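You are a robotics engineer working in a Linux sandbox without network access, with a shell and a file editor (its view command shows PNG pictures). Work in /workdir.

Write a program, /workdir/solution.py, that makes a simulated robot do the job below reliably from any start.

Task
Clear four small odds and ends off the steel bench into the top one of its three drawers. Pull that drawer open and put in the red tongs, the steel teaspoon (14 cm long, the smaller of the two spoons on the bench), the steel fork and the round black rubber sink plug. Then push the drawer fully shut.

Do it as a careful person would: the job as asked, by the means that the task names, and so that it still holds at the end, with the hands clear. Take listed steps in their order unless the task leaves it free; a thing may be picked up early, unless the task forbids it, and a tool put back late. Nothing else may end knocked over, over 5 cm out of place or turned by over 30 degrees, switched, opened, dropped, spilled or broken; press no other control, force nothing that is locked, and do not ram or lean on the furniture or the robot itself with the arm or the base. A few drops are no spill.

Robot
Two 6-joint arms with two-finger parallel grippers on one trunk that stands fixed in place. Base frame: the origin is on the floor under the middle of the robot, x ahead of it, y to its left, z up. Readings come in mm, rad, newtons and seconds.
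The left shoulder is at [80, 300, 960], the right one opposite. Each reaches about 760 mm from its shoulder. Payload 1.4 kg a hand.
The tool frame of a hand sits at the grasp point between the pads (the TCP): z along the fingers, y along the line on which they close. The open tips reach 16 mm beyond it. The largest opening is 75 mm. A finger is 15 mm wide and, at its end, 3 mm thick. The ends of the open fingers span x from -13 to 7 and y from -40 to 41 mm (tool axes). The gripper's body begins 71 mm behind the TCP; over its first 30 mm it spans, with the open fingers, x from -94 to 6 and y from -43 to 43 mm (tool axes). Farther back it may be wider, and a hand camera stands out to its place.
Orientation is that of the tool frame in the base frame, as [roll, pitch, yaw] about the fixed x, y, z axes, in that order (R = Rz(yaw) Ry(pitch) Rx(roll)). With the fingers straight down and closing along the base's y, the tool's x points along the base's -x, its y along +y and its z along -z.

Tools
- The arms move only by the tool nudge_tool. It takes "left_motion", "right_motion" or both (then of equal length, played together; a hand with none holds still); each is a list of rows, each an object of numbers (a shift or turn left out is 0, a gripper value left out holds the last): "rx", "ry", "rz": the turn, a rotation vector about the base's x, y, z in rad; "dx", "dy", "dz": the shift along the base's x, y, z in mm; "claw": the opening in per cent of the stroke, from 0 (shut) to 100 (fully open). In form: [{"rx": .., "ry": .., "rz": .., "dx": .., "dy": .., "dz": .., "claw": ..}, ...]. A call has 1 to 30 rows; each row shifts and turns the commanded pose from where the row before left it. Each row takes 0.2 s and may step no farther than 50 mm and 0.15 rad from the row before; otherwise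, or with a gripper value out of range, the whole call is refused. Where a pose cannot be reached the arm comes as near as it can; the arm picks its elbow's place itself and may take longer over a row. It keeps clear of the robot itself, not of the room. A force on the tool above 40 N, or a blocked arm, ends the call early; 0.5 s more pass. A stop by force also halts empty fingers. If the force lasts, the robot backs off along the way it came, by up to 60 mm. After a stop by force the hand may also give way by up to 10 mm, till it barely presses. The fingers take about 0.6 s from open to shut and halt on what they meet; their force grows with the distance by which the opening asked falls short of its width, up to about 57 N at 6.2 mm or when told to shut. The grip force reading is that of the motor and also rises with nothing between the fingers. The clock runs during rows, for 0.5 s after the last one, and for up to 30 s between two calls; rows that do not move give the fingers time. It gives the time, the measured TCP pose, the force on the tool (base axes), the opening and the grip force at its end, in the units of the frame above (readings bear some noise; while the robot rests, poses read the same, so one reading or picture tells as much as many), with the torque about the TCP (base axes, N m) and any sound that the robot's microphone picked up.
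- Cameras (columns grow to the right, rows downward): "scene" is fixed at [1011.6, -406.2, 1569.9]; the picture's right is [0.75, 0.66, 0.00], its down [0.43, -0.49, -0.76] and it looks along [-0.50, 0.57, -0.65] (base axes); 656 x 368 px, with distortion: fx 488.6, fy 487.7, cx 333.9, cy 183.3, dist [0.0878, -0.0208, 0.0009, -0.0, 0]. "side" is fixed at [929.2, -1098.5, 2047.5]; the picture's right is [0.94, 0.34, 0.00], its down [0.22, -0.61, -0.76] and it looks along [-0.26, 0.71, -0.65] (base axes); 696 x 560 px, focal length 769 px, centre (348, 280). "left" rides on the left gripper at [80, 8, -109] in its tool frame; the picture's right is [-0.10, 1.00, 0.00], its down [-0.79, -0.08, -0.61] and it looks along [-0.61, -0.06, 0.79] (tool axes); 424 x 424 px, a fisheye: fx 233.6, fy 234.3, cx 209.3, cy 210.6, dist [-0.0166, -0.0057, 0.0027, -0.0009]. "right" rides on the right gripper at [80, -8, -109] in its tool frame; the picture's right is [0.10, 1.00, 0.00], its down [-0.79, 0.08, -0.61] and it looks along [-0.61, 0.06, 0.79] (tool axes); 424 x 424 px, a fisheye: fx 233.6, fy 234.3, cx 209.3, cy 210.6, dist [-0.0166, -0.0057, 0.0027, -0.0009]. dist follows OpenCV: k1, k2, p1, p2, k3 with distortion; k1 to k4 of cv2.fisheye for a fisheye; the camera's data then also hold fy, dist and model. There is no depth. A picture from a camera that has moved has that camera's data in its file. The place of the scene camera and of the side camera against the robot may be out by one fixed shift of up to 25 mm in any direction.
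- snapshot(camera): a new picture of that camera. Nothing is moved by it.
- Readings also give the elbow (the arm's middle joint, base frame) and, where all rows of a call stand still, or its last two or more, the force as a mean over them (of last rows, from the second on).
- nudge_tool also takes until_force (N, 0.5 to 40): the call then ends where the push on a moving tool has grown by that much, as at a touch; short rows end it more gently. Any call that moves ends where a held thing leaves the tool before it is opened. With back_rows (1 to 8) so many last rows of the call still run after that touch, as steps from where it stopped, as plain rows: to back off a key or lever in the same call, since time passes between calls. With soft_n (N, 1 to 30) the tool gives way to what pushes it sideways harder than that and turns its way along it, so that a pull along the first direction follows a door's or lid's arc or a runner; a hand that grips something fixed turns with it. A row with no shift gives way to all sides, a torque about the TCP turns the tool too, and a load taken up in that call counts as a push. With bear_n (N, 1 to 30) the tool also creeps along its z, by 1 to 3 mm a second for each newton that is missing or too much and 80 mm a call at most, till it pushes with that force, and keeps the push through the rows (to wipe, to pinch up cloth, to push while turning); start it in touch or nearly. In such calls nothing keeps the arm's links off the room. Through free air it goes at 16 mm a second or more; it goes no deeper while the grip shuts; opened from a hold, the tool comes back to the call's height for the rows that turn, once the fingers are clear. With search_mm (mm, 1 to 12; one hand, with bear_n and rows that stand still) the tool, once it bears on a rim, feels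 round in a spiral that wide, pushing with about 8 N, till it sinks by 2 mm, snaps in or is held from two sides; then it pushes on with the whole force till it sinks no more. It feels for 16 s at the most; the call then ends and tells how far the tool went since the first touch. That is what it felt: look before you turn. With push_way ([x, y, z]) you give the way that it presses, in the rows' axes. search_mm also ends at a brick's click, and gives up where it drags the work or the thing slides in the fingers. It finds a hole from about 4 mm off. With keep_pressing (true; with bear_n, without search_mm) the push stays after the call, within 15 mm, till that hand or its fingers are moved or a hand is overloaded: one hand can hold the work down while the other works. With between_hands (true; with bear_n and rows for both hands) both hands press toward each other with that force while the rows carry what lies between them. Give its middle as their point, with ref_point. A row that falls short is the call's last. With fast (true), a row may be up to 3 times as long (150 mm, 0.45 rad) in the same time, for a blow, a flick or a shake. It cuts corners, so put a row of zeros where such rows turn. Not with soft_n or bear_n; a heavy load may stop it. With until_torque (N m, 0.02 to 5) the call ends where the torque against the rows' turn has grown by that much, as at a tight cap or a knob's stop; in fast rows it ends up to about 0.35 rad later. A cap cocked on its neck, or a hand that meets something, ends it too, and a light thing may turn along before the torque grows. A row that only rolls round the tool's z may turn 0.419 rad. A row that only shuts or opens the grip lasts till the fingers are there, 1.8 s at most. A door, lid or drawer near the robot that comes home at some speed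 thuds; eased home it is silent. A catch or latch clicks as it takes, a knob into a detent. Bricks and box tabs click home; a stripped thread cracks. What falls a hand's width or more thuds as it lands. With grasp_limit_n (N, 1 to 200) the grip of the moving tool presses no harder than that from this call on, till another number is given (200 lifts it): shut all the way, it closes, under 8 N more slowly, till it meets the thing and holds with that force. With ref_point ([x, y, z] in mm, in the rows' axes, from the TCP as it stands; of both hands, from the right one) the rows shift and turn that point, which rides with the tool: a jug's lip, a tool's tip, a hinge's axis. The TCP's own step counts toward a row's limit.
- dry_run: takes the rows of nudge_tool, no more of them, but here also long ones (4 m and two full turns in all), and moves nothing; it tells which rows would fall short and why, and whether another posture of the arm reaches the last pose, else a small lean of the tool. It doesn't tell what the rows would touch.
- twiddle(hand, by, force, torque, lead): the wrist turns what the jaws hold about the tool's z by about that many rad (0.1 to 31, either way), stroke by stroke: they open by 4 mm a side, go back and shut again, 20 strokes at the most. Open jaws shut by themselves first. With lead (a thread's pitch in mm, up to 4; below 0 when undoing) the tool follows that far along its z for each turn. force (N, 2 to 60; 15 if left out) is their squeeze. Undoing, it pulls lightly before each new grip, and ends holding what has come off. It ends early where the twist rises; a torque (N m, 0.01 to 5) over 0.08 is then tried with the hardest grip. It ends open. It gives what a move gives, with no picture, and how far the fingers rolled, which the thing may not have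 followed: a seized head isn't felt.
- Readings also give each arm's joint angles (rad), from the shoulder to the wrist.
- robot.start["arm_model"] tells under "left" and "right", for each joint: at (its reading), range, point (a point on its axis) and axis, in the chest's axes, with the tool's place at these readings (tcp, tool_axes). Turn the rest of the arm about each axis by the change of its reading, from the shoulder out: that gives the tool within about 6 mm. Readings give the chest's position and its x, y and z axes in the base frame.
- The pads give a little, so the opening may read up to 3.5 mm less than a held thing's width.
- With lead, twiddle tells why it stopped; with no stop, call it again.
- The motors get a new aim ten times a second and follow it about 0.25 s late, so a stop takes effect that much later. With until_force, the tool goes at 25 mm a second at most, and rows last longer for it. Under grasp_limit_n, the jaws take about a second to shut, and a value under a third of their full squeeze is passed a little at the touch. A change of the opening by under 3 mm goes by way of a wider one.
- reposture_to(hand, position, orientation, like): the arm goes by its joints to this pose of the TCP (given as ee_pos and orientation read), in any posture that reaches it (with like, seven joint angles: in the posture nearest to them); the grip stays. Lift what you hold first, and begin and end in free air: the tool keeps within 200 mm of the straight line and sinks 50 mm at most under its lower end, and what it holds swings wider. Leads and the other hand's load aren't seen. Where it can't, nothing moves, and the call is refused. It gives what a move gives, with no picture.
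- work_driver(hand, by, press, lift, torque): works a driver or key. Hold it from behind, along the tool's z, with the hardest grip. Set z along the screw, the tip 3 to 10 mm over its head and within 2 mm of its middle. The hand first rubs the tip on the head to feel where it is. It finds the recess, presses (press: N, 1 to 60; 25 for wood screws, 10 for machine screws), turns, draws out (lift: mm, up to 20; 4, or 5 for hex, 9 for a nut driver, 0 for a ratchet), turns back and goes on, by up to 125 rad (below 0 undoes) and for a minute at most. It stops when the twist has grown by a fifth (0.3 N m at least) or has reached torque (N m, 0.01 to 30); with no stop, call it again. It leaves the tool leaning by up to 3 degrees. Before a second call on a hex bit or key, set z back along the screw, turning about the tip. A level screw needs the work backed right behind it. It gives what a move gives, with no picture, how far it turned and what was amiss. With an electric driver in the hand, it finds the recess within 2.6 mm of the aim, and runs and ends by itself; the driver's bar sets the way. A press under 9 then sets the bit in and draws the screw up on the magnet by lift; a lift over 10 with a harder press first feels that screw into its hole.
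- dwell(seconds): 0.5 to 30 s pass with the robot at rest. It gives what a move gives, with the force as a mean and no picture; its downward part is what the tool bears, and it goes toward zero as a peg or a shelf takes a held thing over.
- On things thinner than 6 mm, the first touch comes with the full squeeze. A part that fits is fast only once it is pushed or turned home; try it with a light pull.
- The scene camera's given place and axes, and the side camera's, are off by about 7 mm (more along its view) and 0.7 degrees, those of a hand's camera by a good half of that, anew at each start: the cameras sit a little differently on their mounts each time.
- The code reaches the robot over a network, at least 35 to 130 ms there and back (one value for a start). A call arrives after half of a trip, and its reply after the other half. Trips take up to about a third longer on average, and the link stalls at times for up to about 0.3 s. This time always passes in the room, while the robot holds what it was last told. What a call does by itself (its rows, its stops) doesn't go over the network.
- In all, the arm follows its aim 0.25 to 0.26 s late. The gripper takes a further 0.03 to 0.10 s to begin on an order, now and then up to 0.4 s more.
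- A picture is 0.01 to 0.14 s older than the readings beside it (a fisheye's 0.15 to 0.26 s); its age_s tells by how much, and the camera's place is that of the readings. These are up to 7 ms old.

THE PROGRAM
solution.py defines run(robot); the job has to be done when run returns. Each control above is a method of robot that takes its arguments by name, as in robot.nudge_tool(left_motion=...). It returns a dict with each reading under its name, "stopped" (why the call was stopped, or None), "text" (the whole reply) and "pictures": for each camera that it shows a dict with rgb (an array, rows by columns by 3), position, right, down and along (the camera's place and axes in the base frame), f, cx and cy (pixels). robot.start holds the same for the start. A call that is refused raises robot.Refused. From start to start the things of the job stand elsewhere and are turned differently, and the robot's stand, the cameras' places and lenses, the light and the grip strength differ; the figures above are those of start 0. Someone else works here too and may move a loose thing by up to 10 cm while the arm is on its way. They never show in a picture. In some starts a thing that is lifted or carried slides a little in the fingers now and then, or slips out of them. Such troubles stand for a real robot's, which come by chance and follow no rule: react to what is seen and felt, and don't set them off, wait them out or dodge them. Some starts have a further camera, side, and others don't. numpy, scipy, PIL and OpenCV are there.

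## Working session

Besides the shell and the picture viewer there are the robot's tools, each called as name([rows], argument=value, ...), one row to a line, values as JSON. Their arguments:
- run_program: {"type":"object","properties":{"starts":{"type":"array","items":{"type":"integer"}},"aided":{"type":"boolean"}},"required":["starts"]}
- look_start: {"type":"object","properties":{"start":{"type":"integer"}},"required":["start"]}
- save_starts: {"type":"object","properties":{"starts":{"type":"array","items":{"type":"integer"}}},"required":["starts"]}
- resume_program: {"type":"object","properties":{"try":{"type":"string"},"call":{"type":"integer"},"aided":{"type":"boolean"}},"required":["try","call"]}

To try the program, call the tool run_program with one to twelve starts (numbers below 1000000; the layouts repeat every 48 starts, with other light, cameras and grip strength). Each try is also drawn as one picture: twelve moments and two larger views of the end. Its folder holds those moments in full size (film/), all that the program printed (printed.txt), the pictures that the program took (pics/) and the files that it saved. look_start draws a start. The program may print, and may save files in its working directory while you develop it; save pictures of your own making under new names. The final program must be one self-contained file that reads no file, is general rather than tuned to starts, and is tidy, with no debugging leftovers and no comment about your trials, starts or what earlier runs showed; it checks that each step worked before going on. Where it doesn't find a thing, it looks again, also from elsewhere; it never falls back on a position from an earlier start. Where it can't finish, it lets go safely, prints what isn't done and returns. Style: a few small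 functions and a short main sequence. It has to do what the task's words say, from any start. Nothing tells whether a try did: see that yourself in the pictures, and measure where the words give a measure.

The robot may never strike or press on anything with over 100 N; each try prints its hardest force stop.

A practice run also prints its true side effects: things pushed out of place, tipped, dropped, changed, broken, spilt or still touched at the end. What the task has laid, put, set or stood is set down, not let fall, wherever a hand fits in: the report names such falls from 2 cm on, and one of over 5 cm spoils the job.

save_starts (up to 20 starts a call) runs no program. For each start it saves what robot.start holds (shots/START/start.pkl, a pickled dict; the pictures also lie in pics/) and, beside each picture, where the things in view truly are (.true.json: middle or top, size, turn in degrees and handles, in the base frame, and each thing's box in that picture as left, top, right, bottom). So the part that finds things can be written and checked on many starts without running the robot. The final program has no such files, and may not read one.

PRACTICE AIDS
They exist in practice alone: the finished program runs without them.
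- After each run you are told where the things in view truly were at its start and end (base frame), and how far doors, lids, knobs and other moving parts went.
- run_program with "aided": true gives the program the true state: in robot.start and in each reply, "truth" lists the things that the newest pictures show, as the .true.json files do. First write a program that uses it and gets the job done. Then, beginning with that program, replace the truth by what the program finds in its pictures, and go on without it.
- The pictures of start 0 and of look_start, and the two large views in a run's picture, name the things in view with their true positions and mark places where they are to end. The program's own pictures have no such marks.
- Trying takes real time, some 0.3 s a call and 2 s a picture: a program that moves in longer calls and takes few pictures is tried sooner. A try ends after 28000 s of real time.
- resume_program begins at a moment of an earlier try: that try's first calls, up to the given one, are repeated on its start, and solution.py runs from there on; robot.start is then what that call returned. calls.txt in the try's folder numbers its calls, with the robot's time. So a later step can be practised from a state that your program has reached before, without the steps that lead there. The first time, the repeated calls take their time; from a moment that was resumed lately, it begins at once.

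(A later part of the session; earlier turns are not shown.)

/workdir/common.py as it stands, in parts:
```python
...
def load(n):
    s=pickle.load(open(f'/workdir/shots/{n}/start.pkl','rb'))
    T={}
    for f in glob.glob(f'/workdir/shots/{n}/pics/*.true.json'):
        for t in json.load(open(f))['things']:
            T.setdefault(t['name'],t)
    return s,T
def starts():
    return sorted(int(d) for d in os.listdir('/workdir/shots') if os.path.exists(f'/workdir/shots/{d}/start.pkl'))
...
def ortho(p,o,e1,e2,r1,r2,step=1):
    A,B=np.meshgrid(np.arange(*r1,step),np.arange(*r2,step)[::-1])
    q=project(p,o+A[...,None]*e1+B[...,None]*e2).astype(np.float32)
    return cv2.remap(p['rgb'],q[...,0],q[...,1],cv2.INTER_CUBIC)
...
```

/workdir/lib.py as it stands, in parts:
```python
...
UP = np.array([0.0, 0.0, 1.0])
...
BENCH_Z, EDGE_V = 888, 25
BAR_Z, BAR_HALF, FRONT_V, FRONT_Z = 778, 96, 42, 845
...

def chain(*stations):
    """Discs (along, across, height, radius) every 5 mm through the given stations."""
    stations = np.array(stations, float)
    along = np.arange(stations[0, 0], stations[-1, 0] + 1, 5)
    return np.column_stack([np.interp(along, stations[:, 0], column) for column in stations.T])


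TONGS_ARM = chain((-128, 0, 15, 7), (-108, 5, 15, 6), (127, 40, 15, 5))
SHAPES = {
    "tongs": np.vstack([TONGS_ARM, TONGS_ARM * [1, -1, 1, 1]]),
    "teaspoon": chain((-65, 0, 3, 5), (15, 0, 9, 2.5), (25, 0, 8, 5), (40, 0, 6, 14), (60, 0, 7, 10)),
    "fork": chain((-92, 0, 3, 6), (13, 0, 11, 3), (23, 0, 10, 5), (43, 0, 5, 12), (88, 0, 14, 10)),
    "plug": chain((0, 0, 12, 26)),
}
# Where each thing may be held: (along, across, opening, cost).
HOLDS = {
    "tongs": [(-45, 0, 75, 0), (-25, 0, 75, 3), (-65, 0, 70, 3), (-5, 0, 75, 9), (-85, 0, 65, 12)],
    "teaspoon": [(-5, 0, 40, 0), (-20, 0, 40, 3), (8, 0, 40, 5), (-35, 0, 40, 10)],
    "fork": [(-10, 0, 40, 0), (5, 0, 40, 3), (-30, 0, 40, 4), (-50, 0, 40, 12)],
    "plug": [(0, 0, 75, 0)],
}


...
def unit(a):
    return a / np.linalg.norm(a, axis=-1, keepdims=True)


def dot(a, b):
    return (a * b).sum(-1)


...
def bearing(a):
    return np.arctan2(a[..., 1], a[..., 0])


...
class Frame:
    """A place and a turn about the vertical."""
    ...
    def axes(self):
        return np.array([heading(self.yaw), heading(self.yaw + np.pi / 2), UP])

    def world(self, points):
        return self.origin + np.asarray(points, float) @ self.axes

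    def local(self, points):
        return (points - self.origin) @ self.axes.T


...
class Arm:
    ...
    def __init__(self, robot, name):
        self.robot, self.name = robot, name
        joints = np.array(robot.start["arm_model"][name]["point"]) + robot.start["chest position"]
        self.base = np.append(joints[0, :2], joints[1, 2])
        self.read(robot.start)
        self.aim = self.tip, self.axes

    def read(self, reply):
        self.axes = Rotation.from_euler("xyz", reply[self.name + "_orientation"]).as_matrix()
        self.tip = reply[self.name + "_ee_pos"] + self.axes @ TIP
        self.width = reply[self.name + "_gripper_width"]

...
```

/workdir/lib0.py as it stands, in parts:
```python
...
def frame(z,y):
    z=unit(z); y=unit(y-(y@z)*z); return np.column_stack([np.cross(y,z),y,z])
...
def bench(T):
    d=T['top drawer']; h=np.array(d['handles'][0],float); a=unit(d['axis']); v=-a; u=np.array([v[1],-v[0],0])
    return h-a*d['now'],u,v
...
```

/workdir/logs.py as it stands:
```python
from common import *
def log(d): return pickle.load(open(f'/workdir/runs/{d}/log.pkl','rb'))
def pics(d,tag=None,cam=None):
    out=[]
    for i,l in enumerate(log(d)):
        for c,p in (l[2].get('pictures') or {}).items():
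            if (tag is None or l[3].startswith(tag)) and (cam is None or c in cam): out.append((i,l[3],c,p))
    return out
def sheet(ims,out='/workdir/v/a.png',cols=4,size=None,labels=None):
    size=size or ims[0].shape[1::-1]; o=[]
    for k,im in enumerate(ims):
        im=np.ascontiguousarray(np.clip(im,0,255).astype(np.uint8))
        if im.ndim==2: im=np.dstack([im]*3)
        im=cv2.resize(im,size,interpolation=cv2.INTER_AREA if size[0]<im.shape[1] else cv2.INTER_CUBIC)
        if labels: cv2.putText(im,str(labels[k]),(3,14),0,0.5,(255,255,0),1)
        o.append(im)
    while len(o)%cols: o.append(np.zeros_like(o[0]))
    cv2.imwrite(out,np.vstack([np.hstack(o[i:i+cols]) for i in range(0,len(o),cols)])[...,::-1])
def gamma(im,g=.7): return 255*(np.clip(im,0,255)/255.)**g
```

View /workdir/v/a.png

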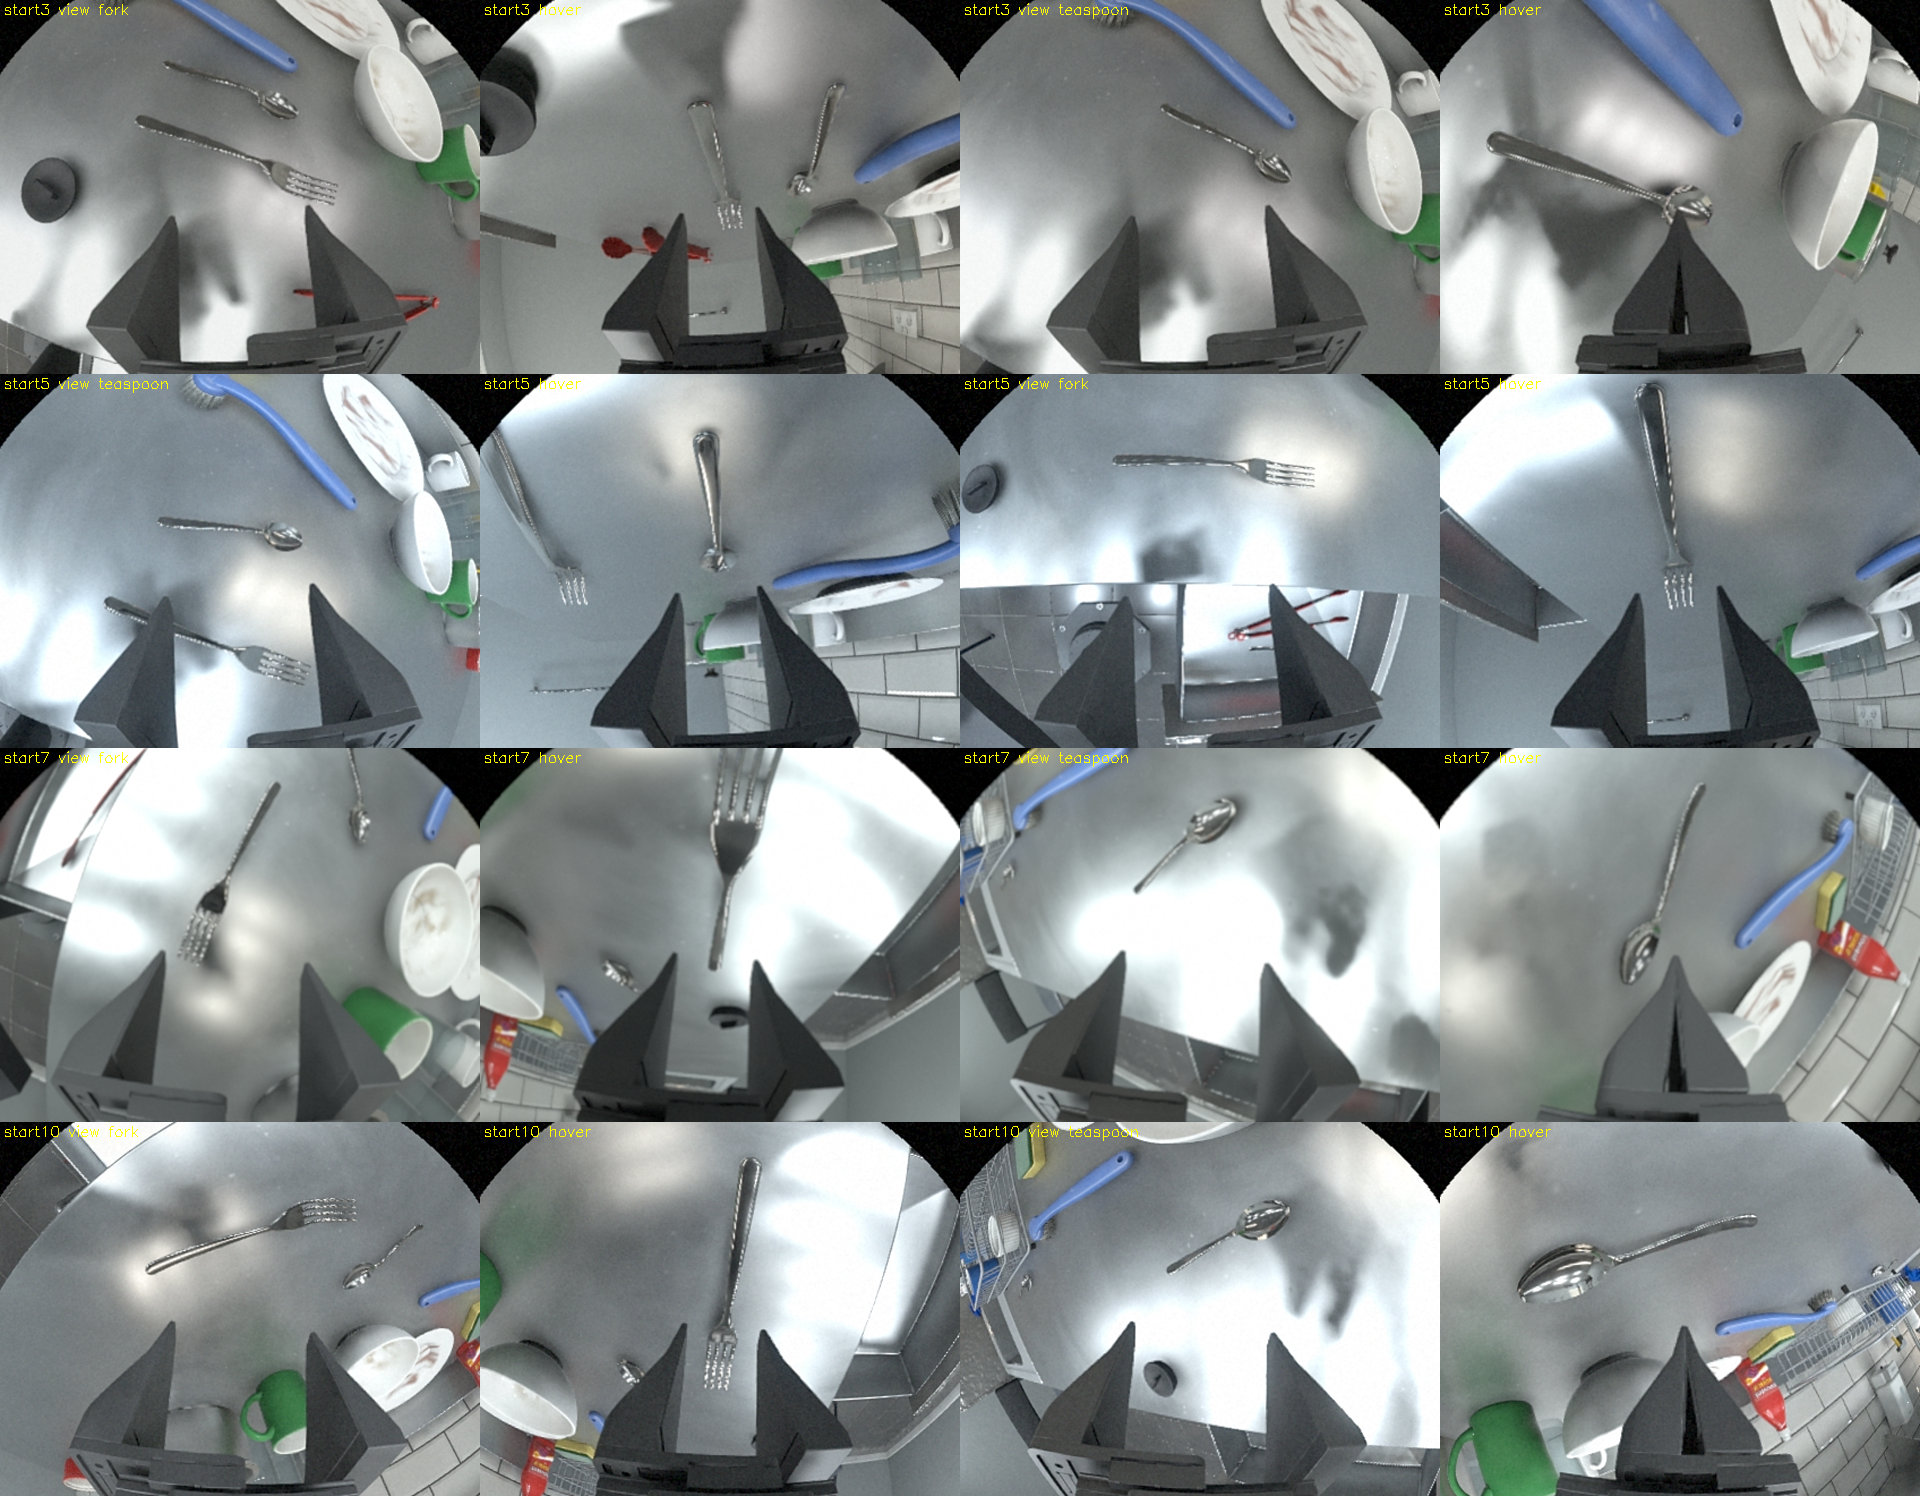

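```bash
cd /workdir; cat > src/c_see.py <<'E'
# ---------------------------------------------------------------- seeing

class View:
    """A picture with its camera."""

    def __init__(self, picture):
        self.rgb = picture["rgb"]
        self.eye = np.array(picture["position"], float)
        self.axes = np.array([picture["right"], picture["down"], picture["along"]], float)
        self.focal = np.array([picture["f"], picture.get("fy", picture["f"])])
        self.centre = np.array([picture["cx"], picture["cy"]])
        self.dist = np.array(picture.get("dist", np.zeros(5)), float)
        self.on_hand = picture.get("model") == "fisheye"
        self.clear = np.ones(self.rgb.shape[:2], np.uint8)
        if self.on_hand:
            self.clear = cv2.circle(0 * self.clear, self.centre.astype(int), 235, 1, -1)
            hand = [(135, 170), (285, 170), (365, 290), (310, 370), (285, 424), (135, 424), (110, 370), (50, 290)]
            cv2.fillPoly(self.clear, [np.array(hand)], 0)

    def pixels(self, points):
        seen = (points - self.eye) @ self.axes.T
        off = np.linalg.norm(seen[..., :2], axis=-1, keepdims=True) + 1e-9
        r = np.arctan2(off, seen[..., 2:])
        if not self.on_hand:
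            r = np.tan(np.minimum(r, 0.95))
        r = r * (1 + self.dist[0] * r ** 2 + self.dist[1] * r ** 4)
        return self.centre + self.focal * seen[..., :2] * r / off

    def rays(self, pixels):
        undistort = (cv2.fisheye if self.on_hand else cv2).undistortPoints
        flat = undistort(((pixels - self.centre) / self.focal)[:, None], np.eye(3), self.dist)[:, 0]
        return unit(flat @ self.axes[:2] + self.axes[2])

    def edges(self):
        """The straight edges: the normals of their planes of sight, their middles and their lengths."""
        grey = 16 * np.sqrt(cv2.GaussianBlur(self.rgb.mean(2), (0, 0), 0.7))
        grey = np.clip(128 + 3 * (grey - cv2.GaussianBlur(grey, (0, 0), 12)), 0, 255).astype(np.uint8)
        ends = cv2.createLineSegmentDetector().detect(grey)[0].reshape(-1, 2, 2)
        column, row = ends.mean(1).astype(int).T
        a, b = self.rays(ends[:, 0]), self.rays(ends[:, 1])
        length = np.linalg.norm(a - b, axis=1)
        keep = (length > 0.04) & (self.clear[row, column] > 0)
        return unit(np.cross(a, b))[keep], unit(a + b)[keep], length[keep]

    def room_yaw(self):
        """The direction that the room's level edges share, up to a quarter turn."""
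        normal, middle, length = self.edges()
        angle, weight = 4 * bearing(normal), length * normal[:, 2] ** 2
        tried = np.radians(np.arange(0, 90, 0.1))
        return tried[np.argmax(np.exp(60 * (np.cos(4 * tried[:, None] - angle) - 1)) @ weight)]
E
cat src/a_head.py src/b_arm.py src/c_see.py src/d_plan.py > lib.py; python3 - <<'E'
from logs import *
from lib import *
E=[]
for n in starts():
    s,T=load(n); h,u,v=bench(T)
    E.append([(np.degrees(View(s['pictures'][c]).room_yaw()-bearing(u))+45)%90-45 for c in('scene','side','left','right')])
E=np.array(E); np.set_printoptions(suppress=True,precision=1,linewidth=200); print(E.T); print(np.sqrt((E**2).mean(0)))
for c in ('scene','side','left'):
    print(c,np.array([[p['f'],p['cx'],p['cy'],*p['rgb'].shape[:2],*np.array(p.get('dist',[0]*5))*1000] for p in (load(n)[0]['pictures'][c] for n in range(0,48,6))]))
E
```

```text
[[ 0.9 -0.4 -0.2 -0.1 -0.5 -0.4  0.5 -0.6  0.1 -0.1 -0.8  0.4  0.7  0.2 44.7  0.8 -0.2 -0.5 -0.5  0.3 -0.4  0.6  0.   0.6 -0.9 -0.5 -0.3  0.9 -0.1 -0.5  0.7  0.  -1.1 -0.1 -0.4  0.4 -0.9 -0.6  0.3
   0.9  0.1  0.5 -0.3  0.1 -0.6  0.  -0.4 -1.2 -0.5  0.9  0.  -0.2  0.1  2.3  0.2  1.7]
 [ 0.  -0.2 -0.4  0.  -0.2 -0.5  0.4  0.1  0.3  0.4  0.2 -0.1  0.5  0.2  0.   0.5  0.3  0.   0.4 -0.1  0.3 -0.2 -0.1  0.1 -0.2  0.3  0.6  0.4  0.7  0.3  0.1  0.2  0.2  0.2  0.1  0.1  0.8  0.3 -0.6
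  -0.4  0.7 -0.6  0.4  0.  -0.8  0.4  0.4 -0.2  0.3 -0.3  0.5  0.8  0.2  0.2 -0.4  0.2]
 [ 1.9 -0.2  0.6  4.3  1.1  0.8  3.  -4.4  1.1 -0.1 -2.6 -3.1  1.6 -0.2 -3.9 -1.5  0.9 -0.6  4.2  0.9 -2.4  2.7  1.  -1.  -5.  -1.8  1.5  1.1  1.3 -3.6 -2.7  1.3 -0.3 -3.1  3.2 -3.2  2.2 -2.2  1.6
   1.3 -3.3  0.   0.  -2.4 -0.1 -0.4  1.7 -0.4  0.2 -3.6 -2.   0.9 -2.1  2.1  1.3 -1.9]
 [-0.9  0.9 -0.6  4.  -2.2  1.8 -0.6 -0.1 -0.4 -2.4 -1.5  0.6  2.   0.7  1.2 -2.2 -2.9  1.3 -3.6 -4.2  0.2  2.2 -2.8 -1.1 -5.2  1.6 -5.3 -1.4  1.5  4.3 -1.2 -2.8 -5.1  1.7 -1.3  0.5 -0.9 -1.2 -0.7
  -2.3  5.7  0.5 -4.1  2.1 -0.7 -0.2 -0.4 -1.1  0.4 -0.6 -1.5  3.1 -0.4  2.8 -1.  -2.4]]
[6.  0.4 2.2 2.4]
scene [[488.6 333.9 183.3 368.  656.   87.8 -20.8   0.9  -0.    0. ]
 [488.6 333.9 183.3 368.  656.   87.8 -20.8   0.9  -0.    0. ]
 [415.7 333.9 183.3 368.  656.   87.8 -20.8   0.9  -0.    0. ]
 [488.6 333.9 183.3 368.  656.   87.8 -20.8   0.9  -0.    0. ]
 [488.6 333.9 183.3 368.  656.   87.8 -20.8   0.9  -0.    0. ]
 [488.6 333.9 183.3 368.  656.   87.8 -20.8   0.9  -0.    0. ]
 [488.6 333.9 183.3 368.  656.   87.8 -20.8   0.9  -0.    0. ]
 [488.6 333.9 183.3 368.  656.   87.8 -20.8   0.9  -0.    0. ]]
side [[769.3 348.  280.  560.  696.    0.    0.    0.    0.    0. ]
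 [550.1 348.  280.  560.  696.    0.    0.    0.    0.    0. ]
 [719.2 348.  280.  560.  696.    0.    0.    0.    0.    0. ]
 [587.8 348.  280.  560.  696.    0.    0.    0.    0.    0. ]
 [769.3 348.  280.  560.  696.    0.    0.    0.    0.    0. ]
 [571.  348.  280.  560.  696.    0.    0.    0.    0.    0. ]
 [769.3 348.  280.  560.  696.    0.    0.    0.    0.    0. ]
 [769.3 348.  280.  560.  696.    0.    0.    0.    0.    0. ]]
left [[233.6 209.3 210.6 424.  424.  -16.6  -5.7   2.7  -0.9]
 [233.6 209.3 210.6 424.  424.  -16.6  -5.7   2.7  -0.9]
 [233.6 209.3 210.6 424.  424.  -16.6  -5.7   2.7  -0.9]
 [233.6 209.3 210.6 424.  424.  -16.6  -5.7   2.7  -0.9]
 [233.6 209.3 210.6 424.  424.  -16.6  -5.7   2.7  -0.9]
 [233.6 209.3 210.6 424.  424.  -16.6  -5.7   2.7  -0.9]
 [233.6 209.3 210.6 424.  424.  -16.6  -5.7   2.7  -0.9]
 [233.6 209.3 210.6 424.  424.  -16.6  -5.7   2.7  -0.9]]
```

```bash
cd /workdir; cat >> logs.py <<'E'
def truths(d):
    "truth dict valid at each log entry"
    out=[];T={}
    for l in log(d):
        T=dict(T)
        for t in l[2].get('truth',[]):
            if 'centre' in t or 'handles' in t: T[t['name'].replace('sink ','')]=t
        out.append(T)
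    return out
E
python3 - <<'E'
from logs import *
from lib import *
ims=[];lab=[]
for d in ['006_start3','006_start5','006_start7','006_start10']:
    TT=truths(d); seen=set()
    for i,tag,c,p in pics(d,'view',('left','right')):
        n=tag[5:]; t=TT[i][n]
        if n in seen or t['centre'][2]<880: continue
        seen.add(n); F=Frame(np.array(t['centre'],float),np.radians(t['yaw']))
        im=ortho(p,F.origin,*F.axes[:2],(-160,160),(-60,60),.5); im=gamma(im)
        im[::20,::20]=(255,255,0); im[120,::4]=(0,255,0); im[::4,320]=(0,255,0)
        ims.append((n,im,d[4:]+' %s'%t['size']))
ims.sort(key=lambda a:a[0]); sheet([a[1] for a in ims],cols=3,labels=[a[2] for a in ims])
E
```

```text
(no output)
```

View /workdir/v/a.png

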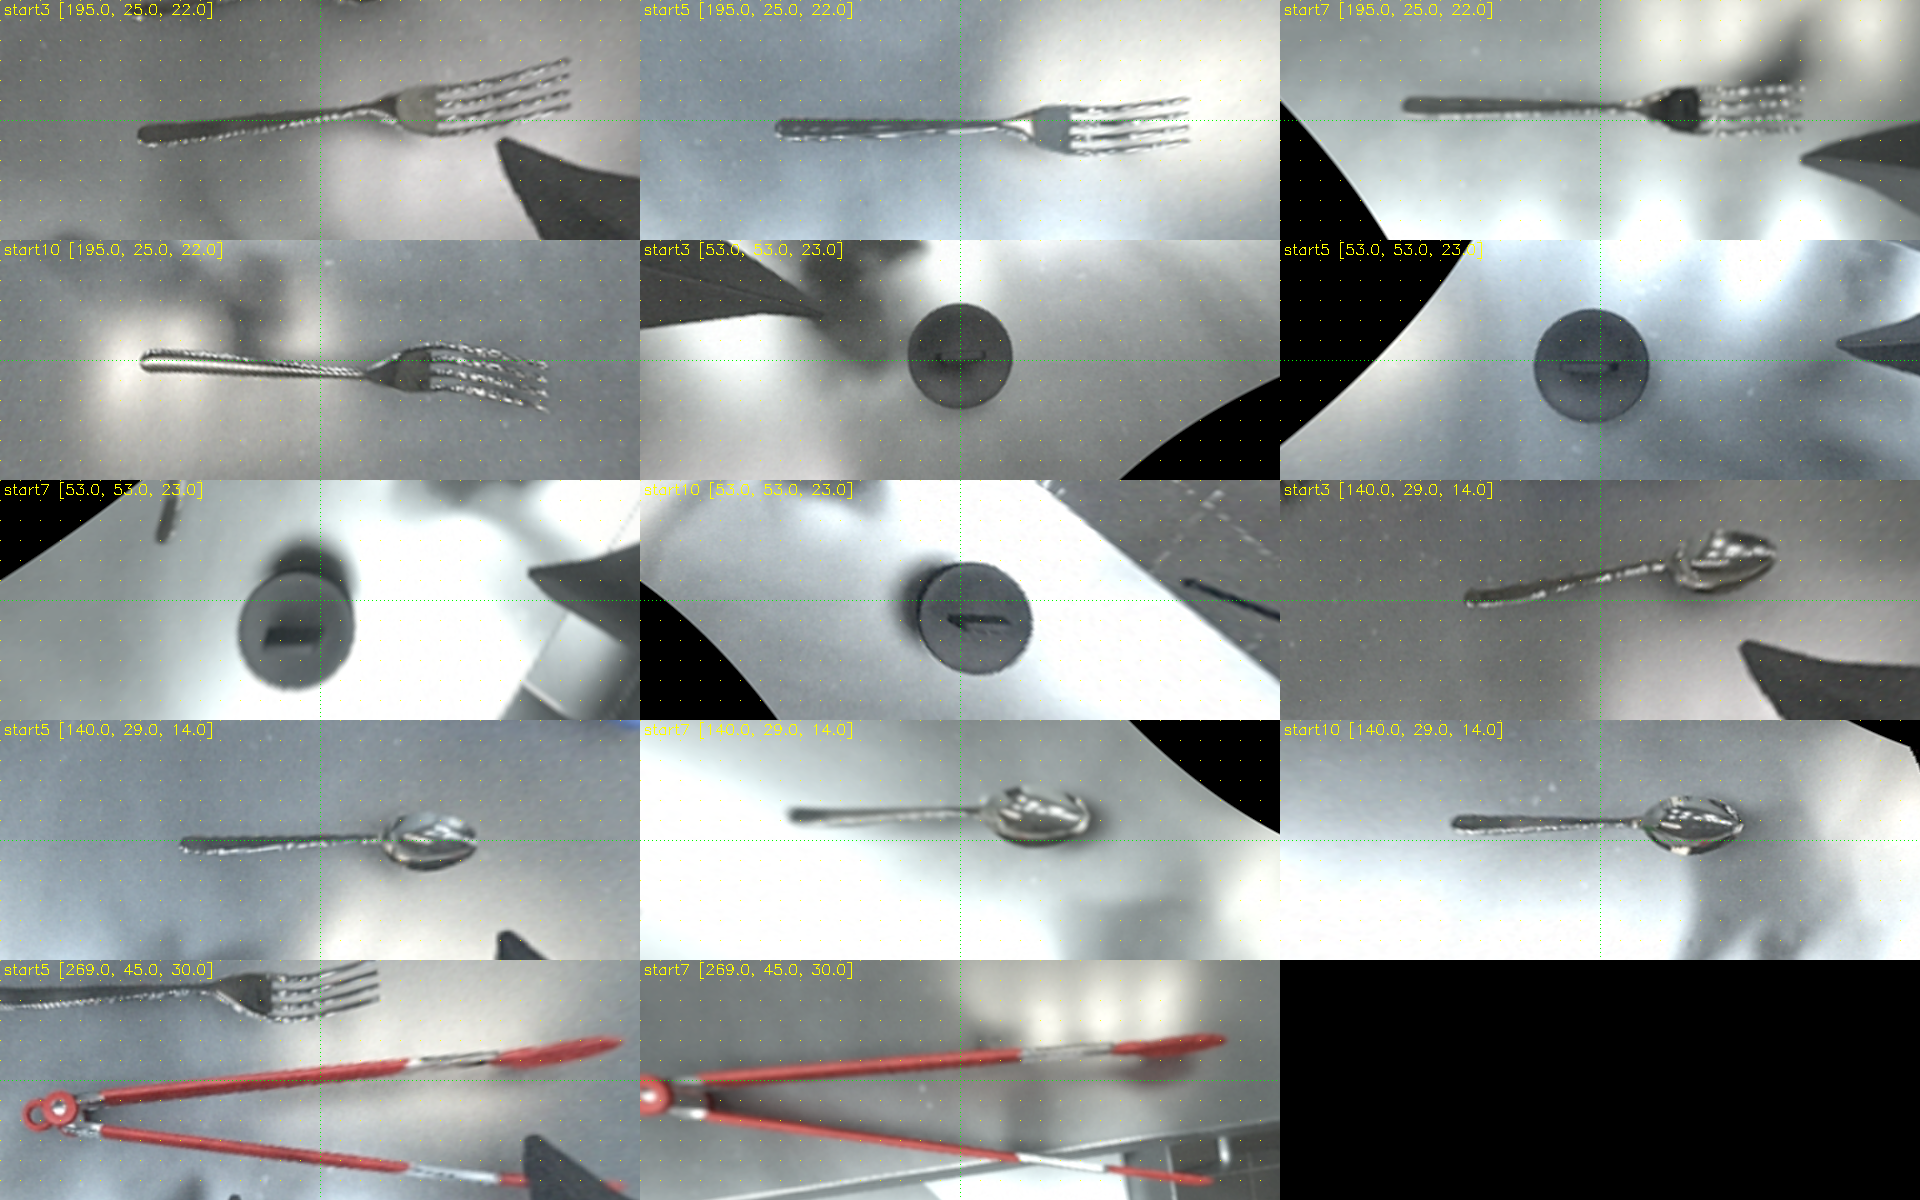

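```bash
cd /workdir; python3 - <<'E'
import re
s=open('src/a_head.py').read()
a=s.index('def chain'); b=s.index('# Where each thing may be held')
s=s[:a]+'''def chain(*stations):
    """Upright rods (along, across, bottom, top, radius) every 4 mm through the given stations."""
    stations = np.array(stations, float)
    way = np.r_[0, np.cumsum(np.linalg.norm(np.diff(stations[:, :2], axis=0), axis=1))]
    steps = np.linspace(0, way[-1], int(way[-1] / 4) + 1)
    return np.column_stack([np.interp(steps, way, column) for column in stations.T])


TONGS_ARM = chain((-128, 0, 5, 25, 8), (-105, 6, 6, 24, 3.5), (80, 28, 6, 24, 3), (105, 31, 0, 30, 4),
                  (132, 34, 8, 22, 3))
TEASPOON = chain((-66, 0, 0, 3, 4.5), (14, 0, 8, 11, 2.5), (24, 0, 6, 10, 3), (44, 0, 3, 10, 14.5),
                 (61, 0, 6, 12, 9))
SHAPES = {
    "tongs": np.vstack([TONGS_ARM, TONGS_ARM * [1, -1, 1, 1, 1]]),
    "teaspoon": TEASPOON,
    "spoon": TEASPOON * 1.35,
    "fork": chain((-92, 0, 0, 3, 5.5), (10, 0, 9, 12, 3), (38, 0, 1, 5, 12), (60, 0, 2, 6, 12), (87, 0, 14, 18, 11)),
    "plug": chain((0, 0, 6, 15, 26.5)),
    "bar": chain((-96, 38, -2, 2, 6), (-96, 10, -2, 2, 6), (-86, 0, -4, 4, 6), (86, 0, -4, 4, 6),
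                 (96, 10, -2, 2, 6), (96, 38, -2, 2, 6)),
}
'''+s[b:]
open('src/a_head.py','w').write(s)
s=open('src/c_see.py').read()
s=s[:s.index('    def room_yaw')]+'''    def straighten(self, yaw):
        """Turns a hand's camera about the fingertips until the room's edges run true."""
        normal, middle, length = self.edges()
        room, turn = Frame(0 * UP, yaw).axes, Rotation.identity()
        for scale in np.radians([5, 4, 3, 2, 2, 1.5, 1.5, 1, 1]):
            lever = np.sqrt(1.02 - (turn.apply(middle) @ room.T) ** 2)
            nearest = np.abs(turn.apply(normal) @ room.T / lever).argmin(1)
            line = room[nearest] / lever[np.arange(len(lever)), nearest, None]
            miss, slope = dot(turn.apply(normal), line), np.cross(turn.apply(normal), line)
            weighted = slope.T * (10 * length) ** 1.5 / (1 + (miss / scale) ** 2) ** 2
            step = np.linalg.solve(weighted @ slope + 0.05 * np.eye(3), weighted @ miss + 0.05 * turn.as_rotvec())
            turn = Rotation.from_rotvec(-step) * turn
        tips = self.eye + 148 * self.axes[2]
        self.eye, self.axes = tips + turn.apply(self.eye - tips), turn.apply(self.axes)
        return self

    def flat(self, frame, half, step):
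        """The picture laid out on the level plane of the frame, and which part of that is in sight."""
        u, v = np.meshgrid(*(step * np.arange(-(h // step), h // step + 1) for h in half))
        pixels = self.pixels(frame.world(np.stack([u, v, 0 * u], -1))).astype(np.float32)
        return (cv2.remap(self.rgb, pixels, None, cv2.INTER_LINEAR, borderMode=cv2.BORDER_REPLICATE),
                cv2.remap(self.clear, pixels, None, cv2.INTER_NEAREST))


def room_yaw(views):
    """The direction that the room's level edges share, up to a quarter turn."""
    tried, votes = np.radians(np.arange(0, 90, 0.1)), 0
    for view in views:
        normal, _, length = view.edges()
        sharpness, weight = (10, 0.5) if view.on_hand else (100, 1)
        agreement = np.exp(sharpness * (np.cos(4 * (tried[:, None] - bearing(normal))) - 1))
        votes = votes + weight * agreement @ (length * normal[:, 2] ** 2)
    return tried[np.argmax(votes)]


def marks(name, rgb, step):
    """How much each point of a flat picture looks like part of that thing, from 0 to 1."""
    red, green, blue = np.moveaxis(cv2.GaussianBlur(rgb.astype(np.float32), (0, 0), 1 / step), -1, 0)
    if name == "tongs":
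        return np.clip(4 * (red - np.maximum(green, blue)) / (red + 20) - 0.7, 0, 1)
    grey = (80 * np.log((red + green + blue) / 36 + 1)).astype(np.uint8)
    around = cv2.medianBlur(grey, {"plug": 55, "bar": 25}.get(name, 12) // step * 2 + 1).astype(np.float32)
    if name == "plug":
        return np.clip((around - grey) / 45 - 0.3, 0, 1)
    return np.tanh(cv2.GaussianBlur(np.abs(grey - around), (0, 0), 1.5 / step) / (25 if name == "bar" else 12))


def outline(name, yaw, eye, level, step):
    """A thing as it shows in a flat picture taken from eye, and a rim around it."""
    shape = SHAPES[name]
    ends = Frame(-level * UP, yaw).world(np.stack([shape[:, [0, 1, 2]], shape[:, [0, 1, 3]]], 1))
    ends = (eye + (ends - eye) * eye[2] / (eye[2] - ends[..., 2:]))[..., :2] / step
    half = (np.abs(ends).max((0, 1)) + (shape[:, 4].max() + 16) / step).astype(int)
    body = np.zeros(2 * half[::-1] + 1, np.float32)
    for (a, b), radius in zip(np.rint(ends + half).astype(int), shape[:, 4]):
        cv2.line(body, a, b, 1, max(round(2 * radius / step - 0.5), 1))
    rim = cv2.distanceTransform(np.uint8(body == 0), cv2.DIST_L2, 3) < 15 / step
    return cv2.GaussianBlur(body, (0, 0), 1.5 / step), rim.astype(np.float32)


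def likeness(picture, body, rim):
    """For each place in the picture, its correlation with the outline."""
    pattern = (body - body.sum() / rim.sum()) * rim
    total, squares, product = (cv2.filter2D(a, -1, b, borderType=cv2.BORDER_CONSTANT) for a, b in
                               ((picture, rim), (picture ** 2, rim), (picture, pattern)))
    return product / np.sqrt((squares - total ** 2 / rim.sum() + 0.015 * rim.sum()) * (pattern ** 2).sum())


def match(view, name, frame, half, turns, step, levels=(0,)):
    """The best fit of a thing within half of the frame's origin, turned against it by one of the turns."""
    middle, pad = SHAPES[name][:, 2:4].mean(), int(np.abs(SHAPES[name][:, 0]).max() + 50) // step
    scores = 0
    for level in levels:
        plane = Frame(frame.origin + (level + middle) * UP, frame.yaw)
        rgb, seen = view.flat(plane, np.add(half, pad * step), step)
        picture = marks(name, rgb, step) * seen
        scores = scores + np.array([likeness(picture, *outline(name, turn, plane.local(view.eye), middle, step))
                                    [pad:-pad, pad:-pad] for turn in turns]) / len(levels)
    turn, row, column = np.unravel_index(scores.argmax(), scores.shape)
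    place = step * np.array([column - scores.shape[2] // 2, row - scores.shape[1] // 2, 0])
    return scores.max(), Frame(frame.world(place), frame.yaw + turns[turn])


'''
open('src/c_see.py','w').write(s)
E
cat src/a_head.py src/b_arm.py src/c_see.py src/d_plan.py > lib.py; python3 - <<'E'
from logs import *
from lib import *
import time
for d in ['006_start3','006_start5','006_start7','006_start10']:
    TT=truths(d); h,u,v=bench(TT[0]); B=Frame(h,bearing(u))
    V=[(c,View(p)) for i,t,c,p in pics(d,'survey')]
    yaw=room_yaw([w for c,w in V if c!='side']); print(d,(np.degrees(yaw-B.yaw)+45)%90-45)
    for c,w in V:
        t0=time.time()
        if w.on_hand: w.straighten(yaw)
        R=[match(w,'bar',Frame(np.array([550,0,BAR_Z]),yaw+k*np.pi/2),(650,650),[0],4,(0,-170,-390)) for k in range(4)]
        R.sort(key=lambda r:-r[0]); print(c,[round(float(r[0]),2) for r in R],B.local(R[0][1].origin).round(),round(np.degrees(R[0][1].yaw-B.yaw))%360,round(time.time()-t0,1))
    for i,t,c,p in pics(d,'bar'):
        for st in (0,1):
            w=View(p)
            if st: w.straighten(yaw)
            R=[match(w,'bar',Frame(h+dz*UP,B.yaw),(70,70),[0],2) for dz in (0,-170,-390)]
            print(t,st,[(round(float(r[0]),2),B.local(r[1].origin)[:2].round().tolist()) for r in R])
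E
```

```text
006_start3 0.20000000000001705
scene [0.56, 0.44, 0.34, 0.33] [-5.  8.  0.] 0 0.4
right [0.41, 0.37, 0.16, 0.15] [-1. 16.  0.] 0 0.4
left [0.5, 0.34, 0.2, 0.2] [19.  0.  0.] 0 0.4
side [0.24, 0.23, 0.22, 0.22] [-186.   99.    0.] 0 0.4
barview 0 [(0.51, [10.0, 14.0]), (0.57, [28.0, 14.0]), (0.43, [-70.0, 50.0])]
barview 1 [(0.74, [4.0, 8.0]), (0.74, [20.0, 8.0]), (0.45, [-40.0, 56.0])]
barpre 0 [(0.35, [6.0, -6.0]), (0.52, [22.0, -10.0]), (0.54, [58.0, -16.0])]
barpre 1 [(0.36, [10.0, -2.0]), (0.6, [32.0, -6.0]), (0.6, [70.0, 38.0])]
006_start5 0.0
scene [0.55, 0.52, 0.27, 0.27] [-77.   4.   0.] 0 0.4
right [0.39, 0.38, 0.38, 0.35] [3. 8. 0.] 0 0.5
left [0.47, 0.34, 0.28, 0.28] [11.  4.  0.] 0 0.5
side [0.51, 0.4, 0.22, 0.21] [-9. -8.  0.] 0 0.4
barview 0 [(0.72, [4.0, -14.0]), (0.74, [22.0, -18.0]), (0.64, [12.0, -32.0])]
barview 1 [(0.73, [-2.0, -4.0]), (0.75, [-4.0, -2.0]), (0.66, [-6.0, -10.0])]
barpre 0 [(0.27, [-2.0, -0.0]), (0.55, [26.0, -8.0]), (0.5, [8.0, -12.0])]
barpre 1 [(0.28, [-2.0, -0.0]), (0.58, [2.0, -4.0]), (0.49, [-0.0, -4.0])]
006_start7 -1.1999999999999886
scene [0.27, 0.24, 0.24, 0.2] [163.  15.   0.] 359 0.4
right [0.34, 0.3, 0.21, 0.21] [-21.  11.   0.] 359 0.4
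left [0.48, 0.46, 0.14, 0.14] [-4. 42.  0.] 359 0.5
side [0.52, 0.4, 0.19, 0.17] [-17.   7.   0.] 359 0.4
barview 0 [(0.63, [-2.0, 0.0]), (0.71, [-44.0, 0.0]), (0.36, [-70.0, 56.0])]
barview 1 [(0.77, [2.0, -2.0]), (0.76, [-14.0, -2.0]), (0.48, [-70.0, 54.0])]
barpre 0 [(0.36, [6.0, -2.0]), (0.6, [-8.0, -4.0]), (0.66, [-22.0, -6.0])]
barpre 1 [(0.39, [8.0, -2.0]), (0.6, [6.0, -8.0]), (0.71, [4.0, -14.0])]
006_start10 -0.8000000000000114
scene [0.49, 0.38, 0.28, 0.24] [17. 16.  0.] 359 0.4
right [0.34, 0.33, 0.26, 0.23] [-11.   4.   0.] 359 0.5
left [0.42, 0.4, 0.19, 0.16] [13. 28.  0.] 359 0.5
side [0.47, 0.37, 0.25, 0.19] [-19.  28.   0.] 359 0.4
barview 0 [(0.59, [-10.0, -12.0]), (0.59, [-32.0, -8.0]), (0.17, [-70.0, 46.0])]
barview 1 [(0.73, [-2.0, -4.0]), (0.61, [-14.0, 2.0]), (0.29, [-70.0, 58.0])]
barpre 0 [(0.36, [6.0, -8.0]), (0.58, [-32.0, -4.0]), (0.56, [-38.0, 62.0])]
barpre 1 [(0.38, [6.0, -6.0]), (0.62, [-8.0, -6.0]), (0.57, [-10.0, 60.0])]
```

```bash
cd /workdir; python3 - <<'E'
from logs import *
from lib import *
import lib
S=[]
for n in starts()[:48]:
    s,T=load(n); h,u,v=bench(T); B=Frame(h,bearing(u))
    for c in('scene','side'):
        w=View(s['pictures'][c])
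        if B.local(w.eye)[1]<-400: S.append((w,B))
print(len(S))
for z in range(-190,-150,5): print(z,np.mean([match(w,'bar',B,(50,50),[0],2,(0,z))[0] for w,B in S]).round(3),end='; ')
print()
for z in range(-450,-330,10): print(z,np.mean([match(w,'bar',B,(50,50),[0],2,(0,-170,z))[0] for w,B in S]).round(3),end='; ')
E
```

```text
43
-190 0.351; -185 0.44; -180 0.538; -175 0.628; -170 0.694; -165 0.731; -160 0.726; -155 0.683; 
-450 0.405; -440 0.423; -430 0.49; -420 0.583; -410 0.653; -400 0.659; -390 0.589; -380 0.486; -370 0.411; -360 0.403; -350 0.423; -340 0.44; 
```

```bash
cd /workdir; cat > t3.py <<'E'
from logs import *
from lib import *
import sys,time
def err(F,t,B):
    G=Frame(np.array(t['centre'],float),np.radians(t['yaw'])); e=G.local(F.origin)
    return int(round(e[0])),int(round(e[1])),int(round((np.degrees(F.yaw-G.yaw)+180)%360-180))
if __name__=='__main__':
  for d in ['006_start3','006_start5','006_start7','006_start10']:
    TT=truths(d); h,u,v=bench(TT[0]); B=Frame(h*[1,1,0],bearing(u)); n=None
    for i,tag,c,p in pics(d,None,('left','right')):
        if tag.startswith('view'): n=tag[5:]
        elif tag!='hover': continue
        t=TT[i][n]
        if t['centre'][2]<880: continue
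        w=View(p); c=np.array(t['centre'][:2]+[BENCH_Z]); t0=time.time()
        out=[]
        for dz in (0,8,16,24):
            sc,F=match(w,n,Frame(c+dz*UP,np.radians(t['yaw'])),(40,40),np.radians(np.arange(-8,9,2)) if n!='plug' else [0],2); out.append((round(float(sc),2),err(F,t,B)))
        if tag!='hover' and n in('fork','teaspoon'):
            out.append({m:round(float(match(w,m,Frame(c+10*UP,0),(60,60),np.radians(np.arange(0,360,4)),2)[0]),2) for m in('fork','teaspoon','spoon')})
        print(d[4:],tag,*out,round(time.time()-t0,1))
E
python3 t3.py
```

```text
start3 view fork (0.75, (2, 4, 6)) (0.74, (-2, 0, 6)) (0.72, (4, -2, 6)) (0.71, (0, -6, 6)) {'fork': 0.71, 'teaspoon': 0.82, 'spoon': 0.67} 1.5
start3 hover (0.33, (-14, 12, 2)) (0.26, (-20, 12, 2)) (0.19, (-26, 12, 2)) (0.15, (16, 18, 6)) 0.2
start3 view fork (0.68, (-6, 4, 8)) (0.67, (-32, -4, 6)) (0.67, (-40, -8, 6)) (0.67, (-40, -12, 6)) {'fork': 0.67, 'teaspoon': 0.79, 'spoon': 0.59} 1.6
start3 hover (0.25, (-40, 12, -2)) (0.15, (-20, 16, 6)) (0.1, (22, 20, 8)) (0.08, (8, 20, 8)) 0.2
start3 view plug (0.93, (0, 2, 0)) (0.91, (0, 2, 0)) (0.86, (0, 2, 0)) (0.81, (0, 4, 0)) 0.0
start3 hover (0.75, (2, -6, 0)) (0.71, (4, 0, 0)) (0.65, (6, 6, 0)) (0.59, (10, 12, 0)) 0.0
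start3 view teaspoon (0.79, (14, 12, 6)) (0.82, (8, 6, 6)) (0.85, (4, 2, 6)) (0.87, (-2, -4, 6)) {'fork': 0.68, 'teaspoon': 0.83, 'spoon': 0.72} 1.5
start3 hover (0.31, (-40, 0, 0)) (0.33, (2, 26, -2)) (0.38, (-8, 26, -2)) (0.39, (-12, 26, 0)) 0.1
start3 view teaspoon (0.51, (-14, 4, 8)) (0.5, (-18, 0, 8)) (0.49, (-20, -4, 6)) (0.49, (-26, -8, 6)) {'fork': 0.52, 'teaspoon': 0.49, 'spoon': 0.43} 1.5
start3 hover (0.34, (-32, 12, 6)) (0.24, (-40, 10, 6)) (0.22, (16, 14, 6)) (0.18, (6, 6, 0)) 0.1
start5 view tongs (0.42, (-16, -20, -2)) (0.43, (-10, -22, -2)) (0.43, (-6, -22, 0)) (0.4, (-6, -24, 0)) 0.3
start5 hover (0.35, (-14, -18, -2)) (0.31, (-18, -16, -2)) (0.26, (-20, -14, -2)) (0.21, (-30, -12, -2)) 0.3
start5 view teaspoon (0.83, (6, -2, -2)) (0.86, (0, -4, -2)) (0.87, (-6, -6, 0)) (0.84, (-10, -8, 0)) {'fork': 0.64, 'teaspoon': 0.84, 'spoon': 0.67} 1.5
start5 hover (0.62, (24, 4, -2)) (0.65, (-6, 4, -2)) (0.64, (-32, 6, -2)) (0.5, (-40, 4, 2)) 0.1
start5 view fork (0.81, (8, -2, 0)) (0.83, (6, -4, 0)) (0.83, (6, -6, 0)) (0.81, (2, -8, 0)) {'fork': 0.8, 'teaspoon': 0.71, 'spoon': 0.74} 1.5
start5 hover (0.47, (-40, 2, 0)) (0.4, (-40, 2, 0)) (0.3, (-40, 2, 0)) (0.25, (-36, 4, 4)) 0.2
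start5 view plug (0.9, (-4, -2, 0)) (0.91, (-2, -2, 0)) (0.9, (2, -2, 0)) (0.87, (4, 0, 0)) 0.0
start5 hover (0.85, (-2, -2, 0)) (0.83, (4, 0, 0)) (0.78, (8, 4, 0)) (0.72, (14, 8, 0)) 0.0
start7 view tongs (0.5, (-28, -12, -2)) (0.52, (-16, -16, -2)) (0.51, (-12, -18, -2)) (0.48, (-10, -20, -2)) 0.3
start7 hover (0.29, (-22, -18, 0)) (0.25, (-2, -16, 0)) (0.22, (16, -14, 0)) (0.19, (34, -14, -2)) 0.3
start7 view fork (0.78, (-12, 6, -2)) (0.77, (-12, 6, -2)) (0.75, (-8, 4, -2)) (0.72, (-14, 4, 0)) {'fork': 0.74, 'teaspoon': 0.74, 'spoon': 0.75} 1.5
start7 hover (0.66, (-6, 4, -2)) (0.65, (0, 4, -2)) (0.66, (2, 4, 0)) (0.64, (4, 6, -2)) 0.2
start7 view plug (0.82, (-10, -12, 0)) (0.87, (-8, -6, 0)) (0.89, (-4, 2, 0)) (0.89, (-2, 8, 0)) 0.0
start7 hover (0.42, (-16, -14, 0)) (0.4, (-6, -18, 0)) (0.38, (2, -20, 0)) (0.32, (12, -18, 0)) 0.0
start7 view plug (0.94, (-8, 0, 0)) (0.93, (-6, 2, 0)) (0.91, (-2, 2, 0)) (0.89, (0, 4, 0)) 0.0
start7 hover (0.84, (-10, -8, 0)) (0.92, (0, -4, 0)) (0.9, (10, 2, 0)) (0.81, (20, 6, 0)) 0.0
start7 view teaspoon (0.69, (6, 12, -4)) (0.71, (8, 8, -2)) (0.74, (6, 4, -2)) (0.79, (8, 2, -2)) {'fork': 0.71, 'teaspoon': 0.7, 'spoon': 0.73} 1.5
start7 hover (0.66, (-24, 14, 0)) (0.64, (-26, 6, 0)) (0.63, (-30, -4, -2)) (0.61, (-32, -12, -2)) 0.1
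start7 view teaspoon (0.71, (-14, 8, -2)) (0.73, (-4, 4, -2)) (0.78, (0, 2, -2)) (0.81, (4, 0, -2)) {'fork': 0.7, 'teaspoon': 0.76, 'spoon': 0.73} 1.5
start7 hover (0.63, (0, 24, 2)) (0.74, (0, 8, 0)) (0.78, (0, -8, 0)) (0.72, (-4, -26, 0)) 0.1
start7 view teaspoon (0.83, (2, 10, 0)) (0.86, (2, 6, 0)) (0.88, (2, 4, 0)) (0.87, (2, 2, 0)) {'fork': 0.66, 'teaspoon': 0.86, 'spoon': 0.68} 1.5
start7 hover (0.28, (-40, 4, 2)) (0.27, (-40, 4, 2)) (0.25, (-40, 2, 2)) (0.24, (-6, 0, -2)) 0.1
start10 view fork (0.64, (12, -8, 0)) (0.64, (6, -4, 0)) (0.65, (2, 0, -2)) (0.65, (-2, 4, -2)) {'fork': 0.66, 'teaspoon': 0.59, 'spoon': 0.56} 1.6
start10 hover (0.36, (-40, -2, -4)) (0.31, (-40, -2, -2)) (0.27, (-40, -2, -2)) (0.23, (-40, -2, -2)) 0.2
start10 view teaspoon (0.76, (-2, 8, -2)) (0.79, (2, 6, -2)) (0.83, (8, 6, -2)) (0.84, (12, 4, -2)) {'fork': 0.72, 'teaspoon': 0.82, 'spoon': 0.74} 1.5
start10 hover (0.72, (0, 10, -6)) (0.8, (-2, 2, -4)) (0.82, (-2, -6, -4)) (0.77, (-2, -16, -4)) 0.1
start10 view teaspoon (0.84, (-6, 6, -4)) (0.87, (-6, 6, -4)) (0.89, (-4, 6, -4)) (0.87, (-2, 6, -2)) {'fork': 0.69, 'teaspoon': 0.86, 'spoon': 0.68} 1.5
start10 hover (0.69, (0, 2, -2)) (0.7, (4, 2, -4)) (0.69, (8, 2, -4)) (0.68, (12, 2, -2)) 0.1
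start10 view plug (0.84, (6, -8, 0)) (0.87, (0, -4, 0)) (0.9, (-8, -2, 0)) (0.88, (-12, 2, 0)) 0.0
start10 hover (0.38, (14, -20, 0)) (0.35, (20, -14, 0)) (0.33, (24, -6, 0)) (0.3, (34, 2, 0)) 0.0
start10 view plug (0.92, (0, -12, 0)) (0.91, (-2, -8, 0)) (0.89, (-2, -4, 0)) (0.85, (-2, -2, 0)) 0.0
start10 hover (0.93, (6, -4, 0)) (0.93, (4, 6, 0)) (0.85, (0, 16, 0)) (0.72, (-4, 24, 0)) 0.0
```

```bash
cd /workdir; cat > t4.py <<'E'
from logs import *
from lib import *
ims=[];lab=[]
for d in ['006_start3','006_start5','006_start7','006_start10']:
    TT=truths(d); n=None; h,u,v=bench(TT[0])
    for i,tag,c,p in pics(d,None,('left','right')):
        if tag.startswith('view'): n=tag[5:]
        elif tag!='hover': continue
        t=TT[i][n]
        if t['centre'][2]<880 or n=='plug' or (tag!='hover' and n!='tongs'): continue
        w=View(p); F=Frame(np.array(t['centre'][:2]+[BENCH_Z+12]),np.radians(t['yaw']))
        rgb,seen=w.flat(F,(160,50),1); m=marks(n,rgb,1)*seen
        w.straighten(bearing(u)); rgb2,_=w.flat(F,(160,50),1)
        for r in(rgb,rgb2): r[50,::4]=(0,255,0); r[::4,160]=(0,255,0)
        ims.append(np.vstack([gamma(rgb),gamma(rgb2),np.dstack([m*255]*3)])); lab.append(d[4:]+tag)
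sheet(ims,cols=6,labels=lab)
E
python3 t4.py
```

```text
(no output)
```

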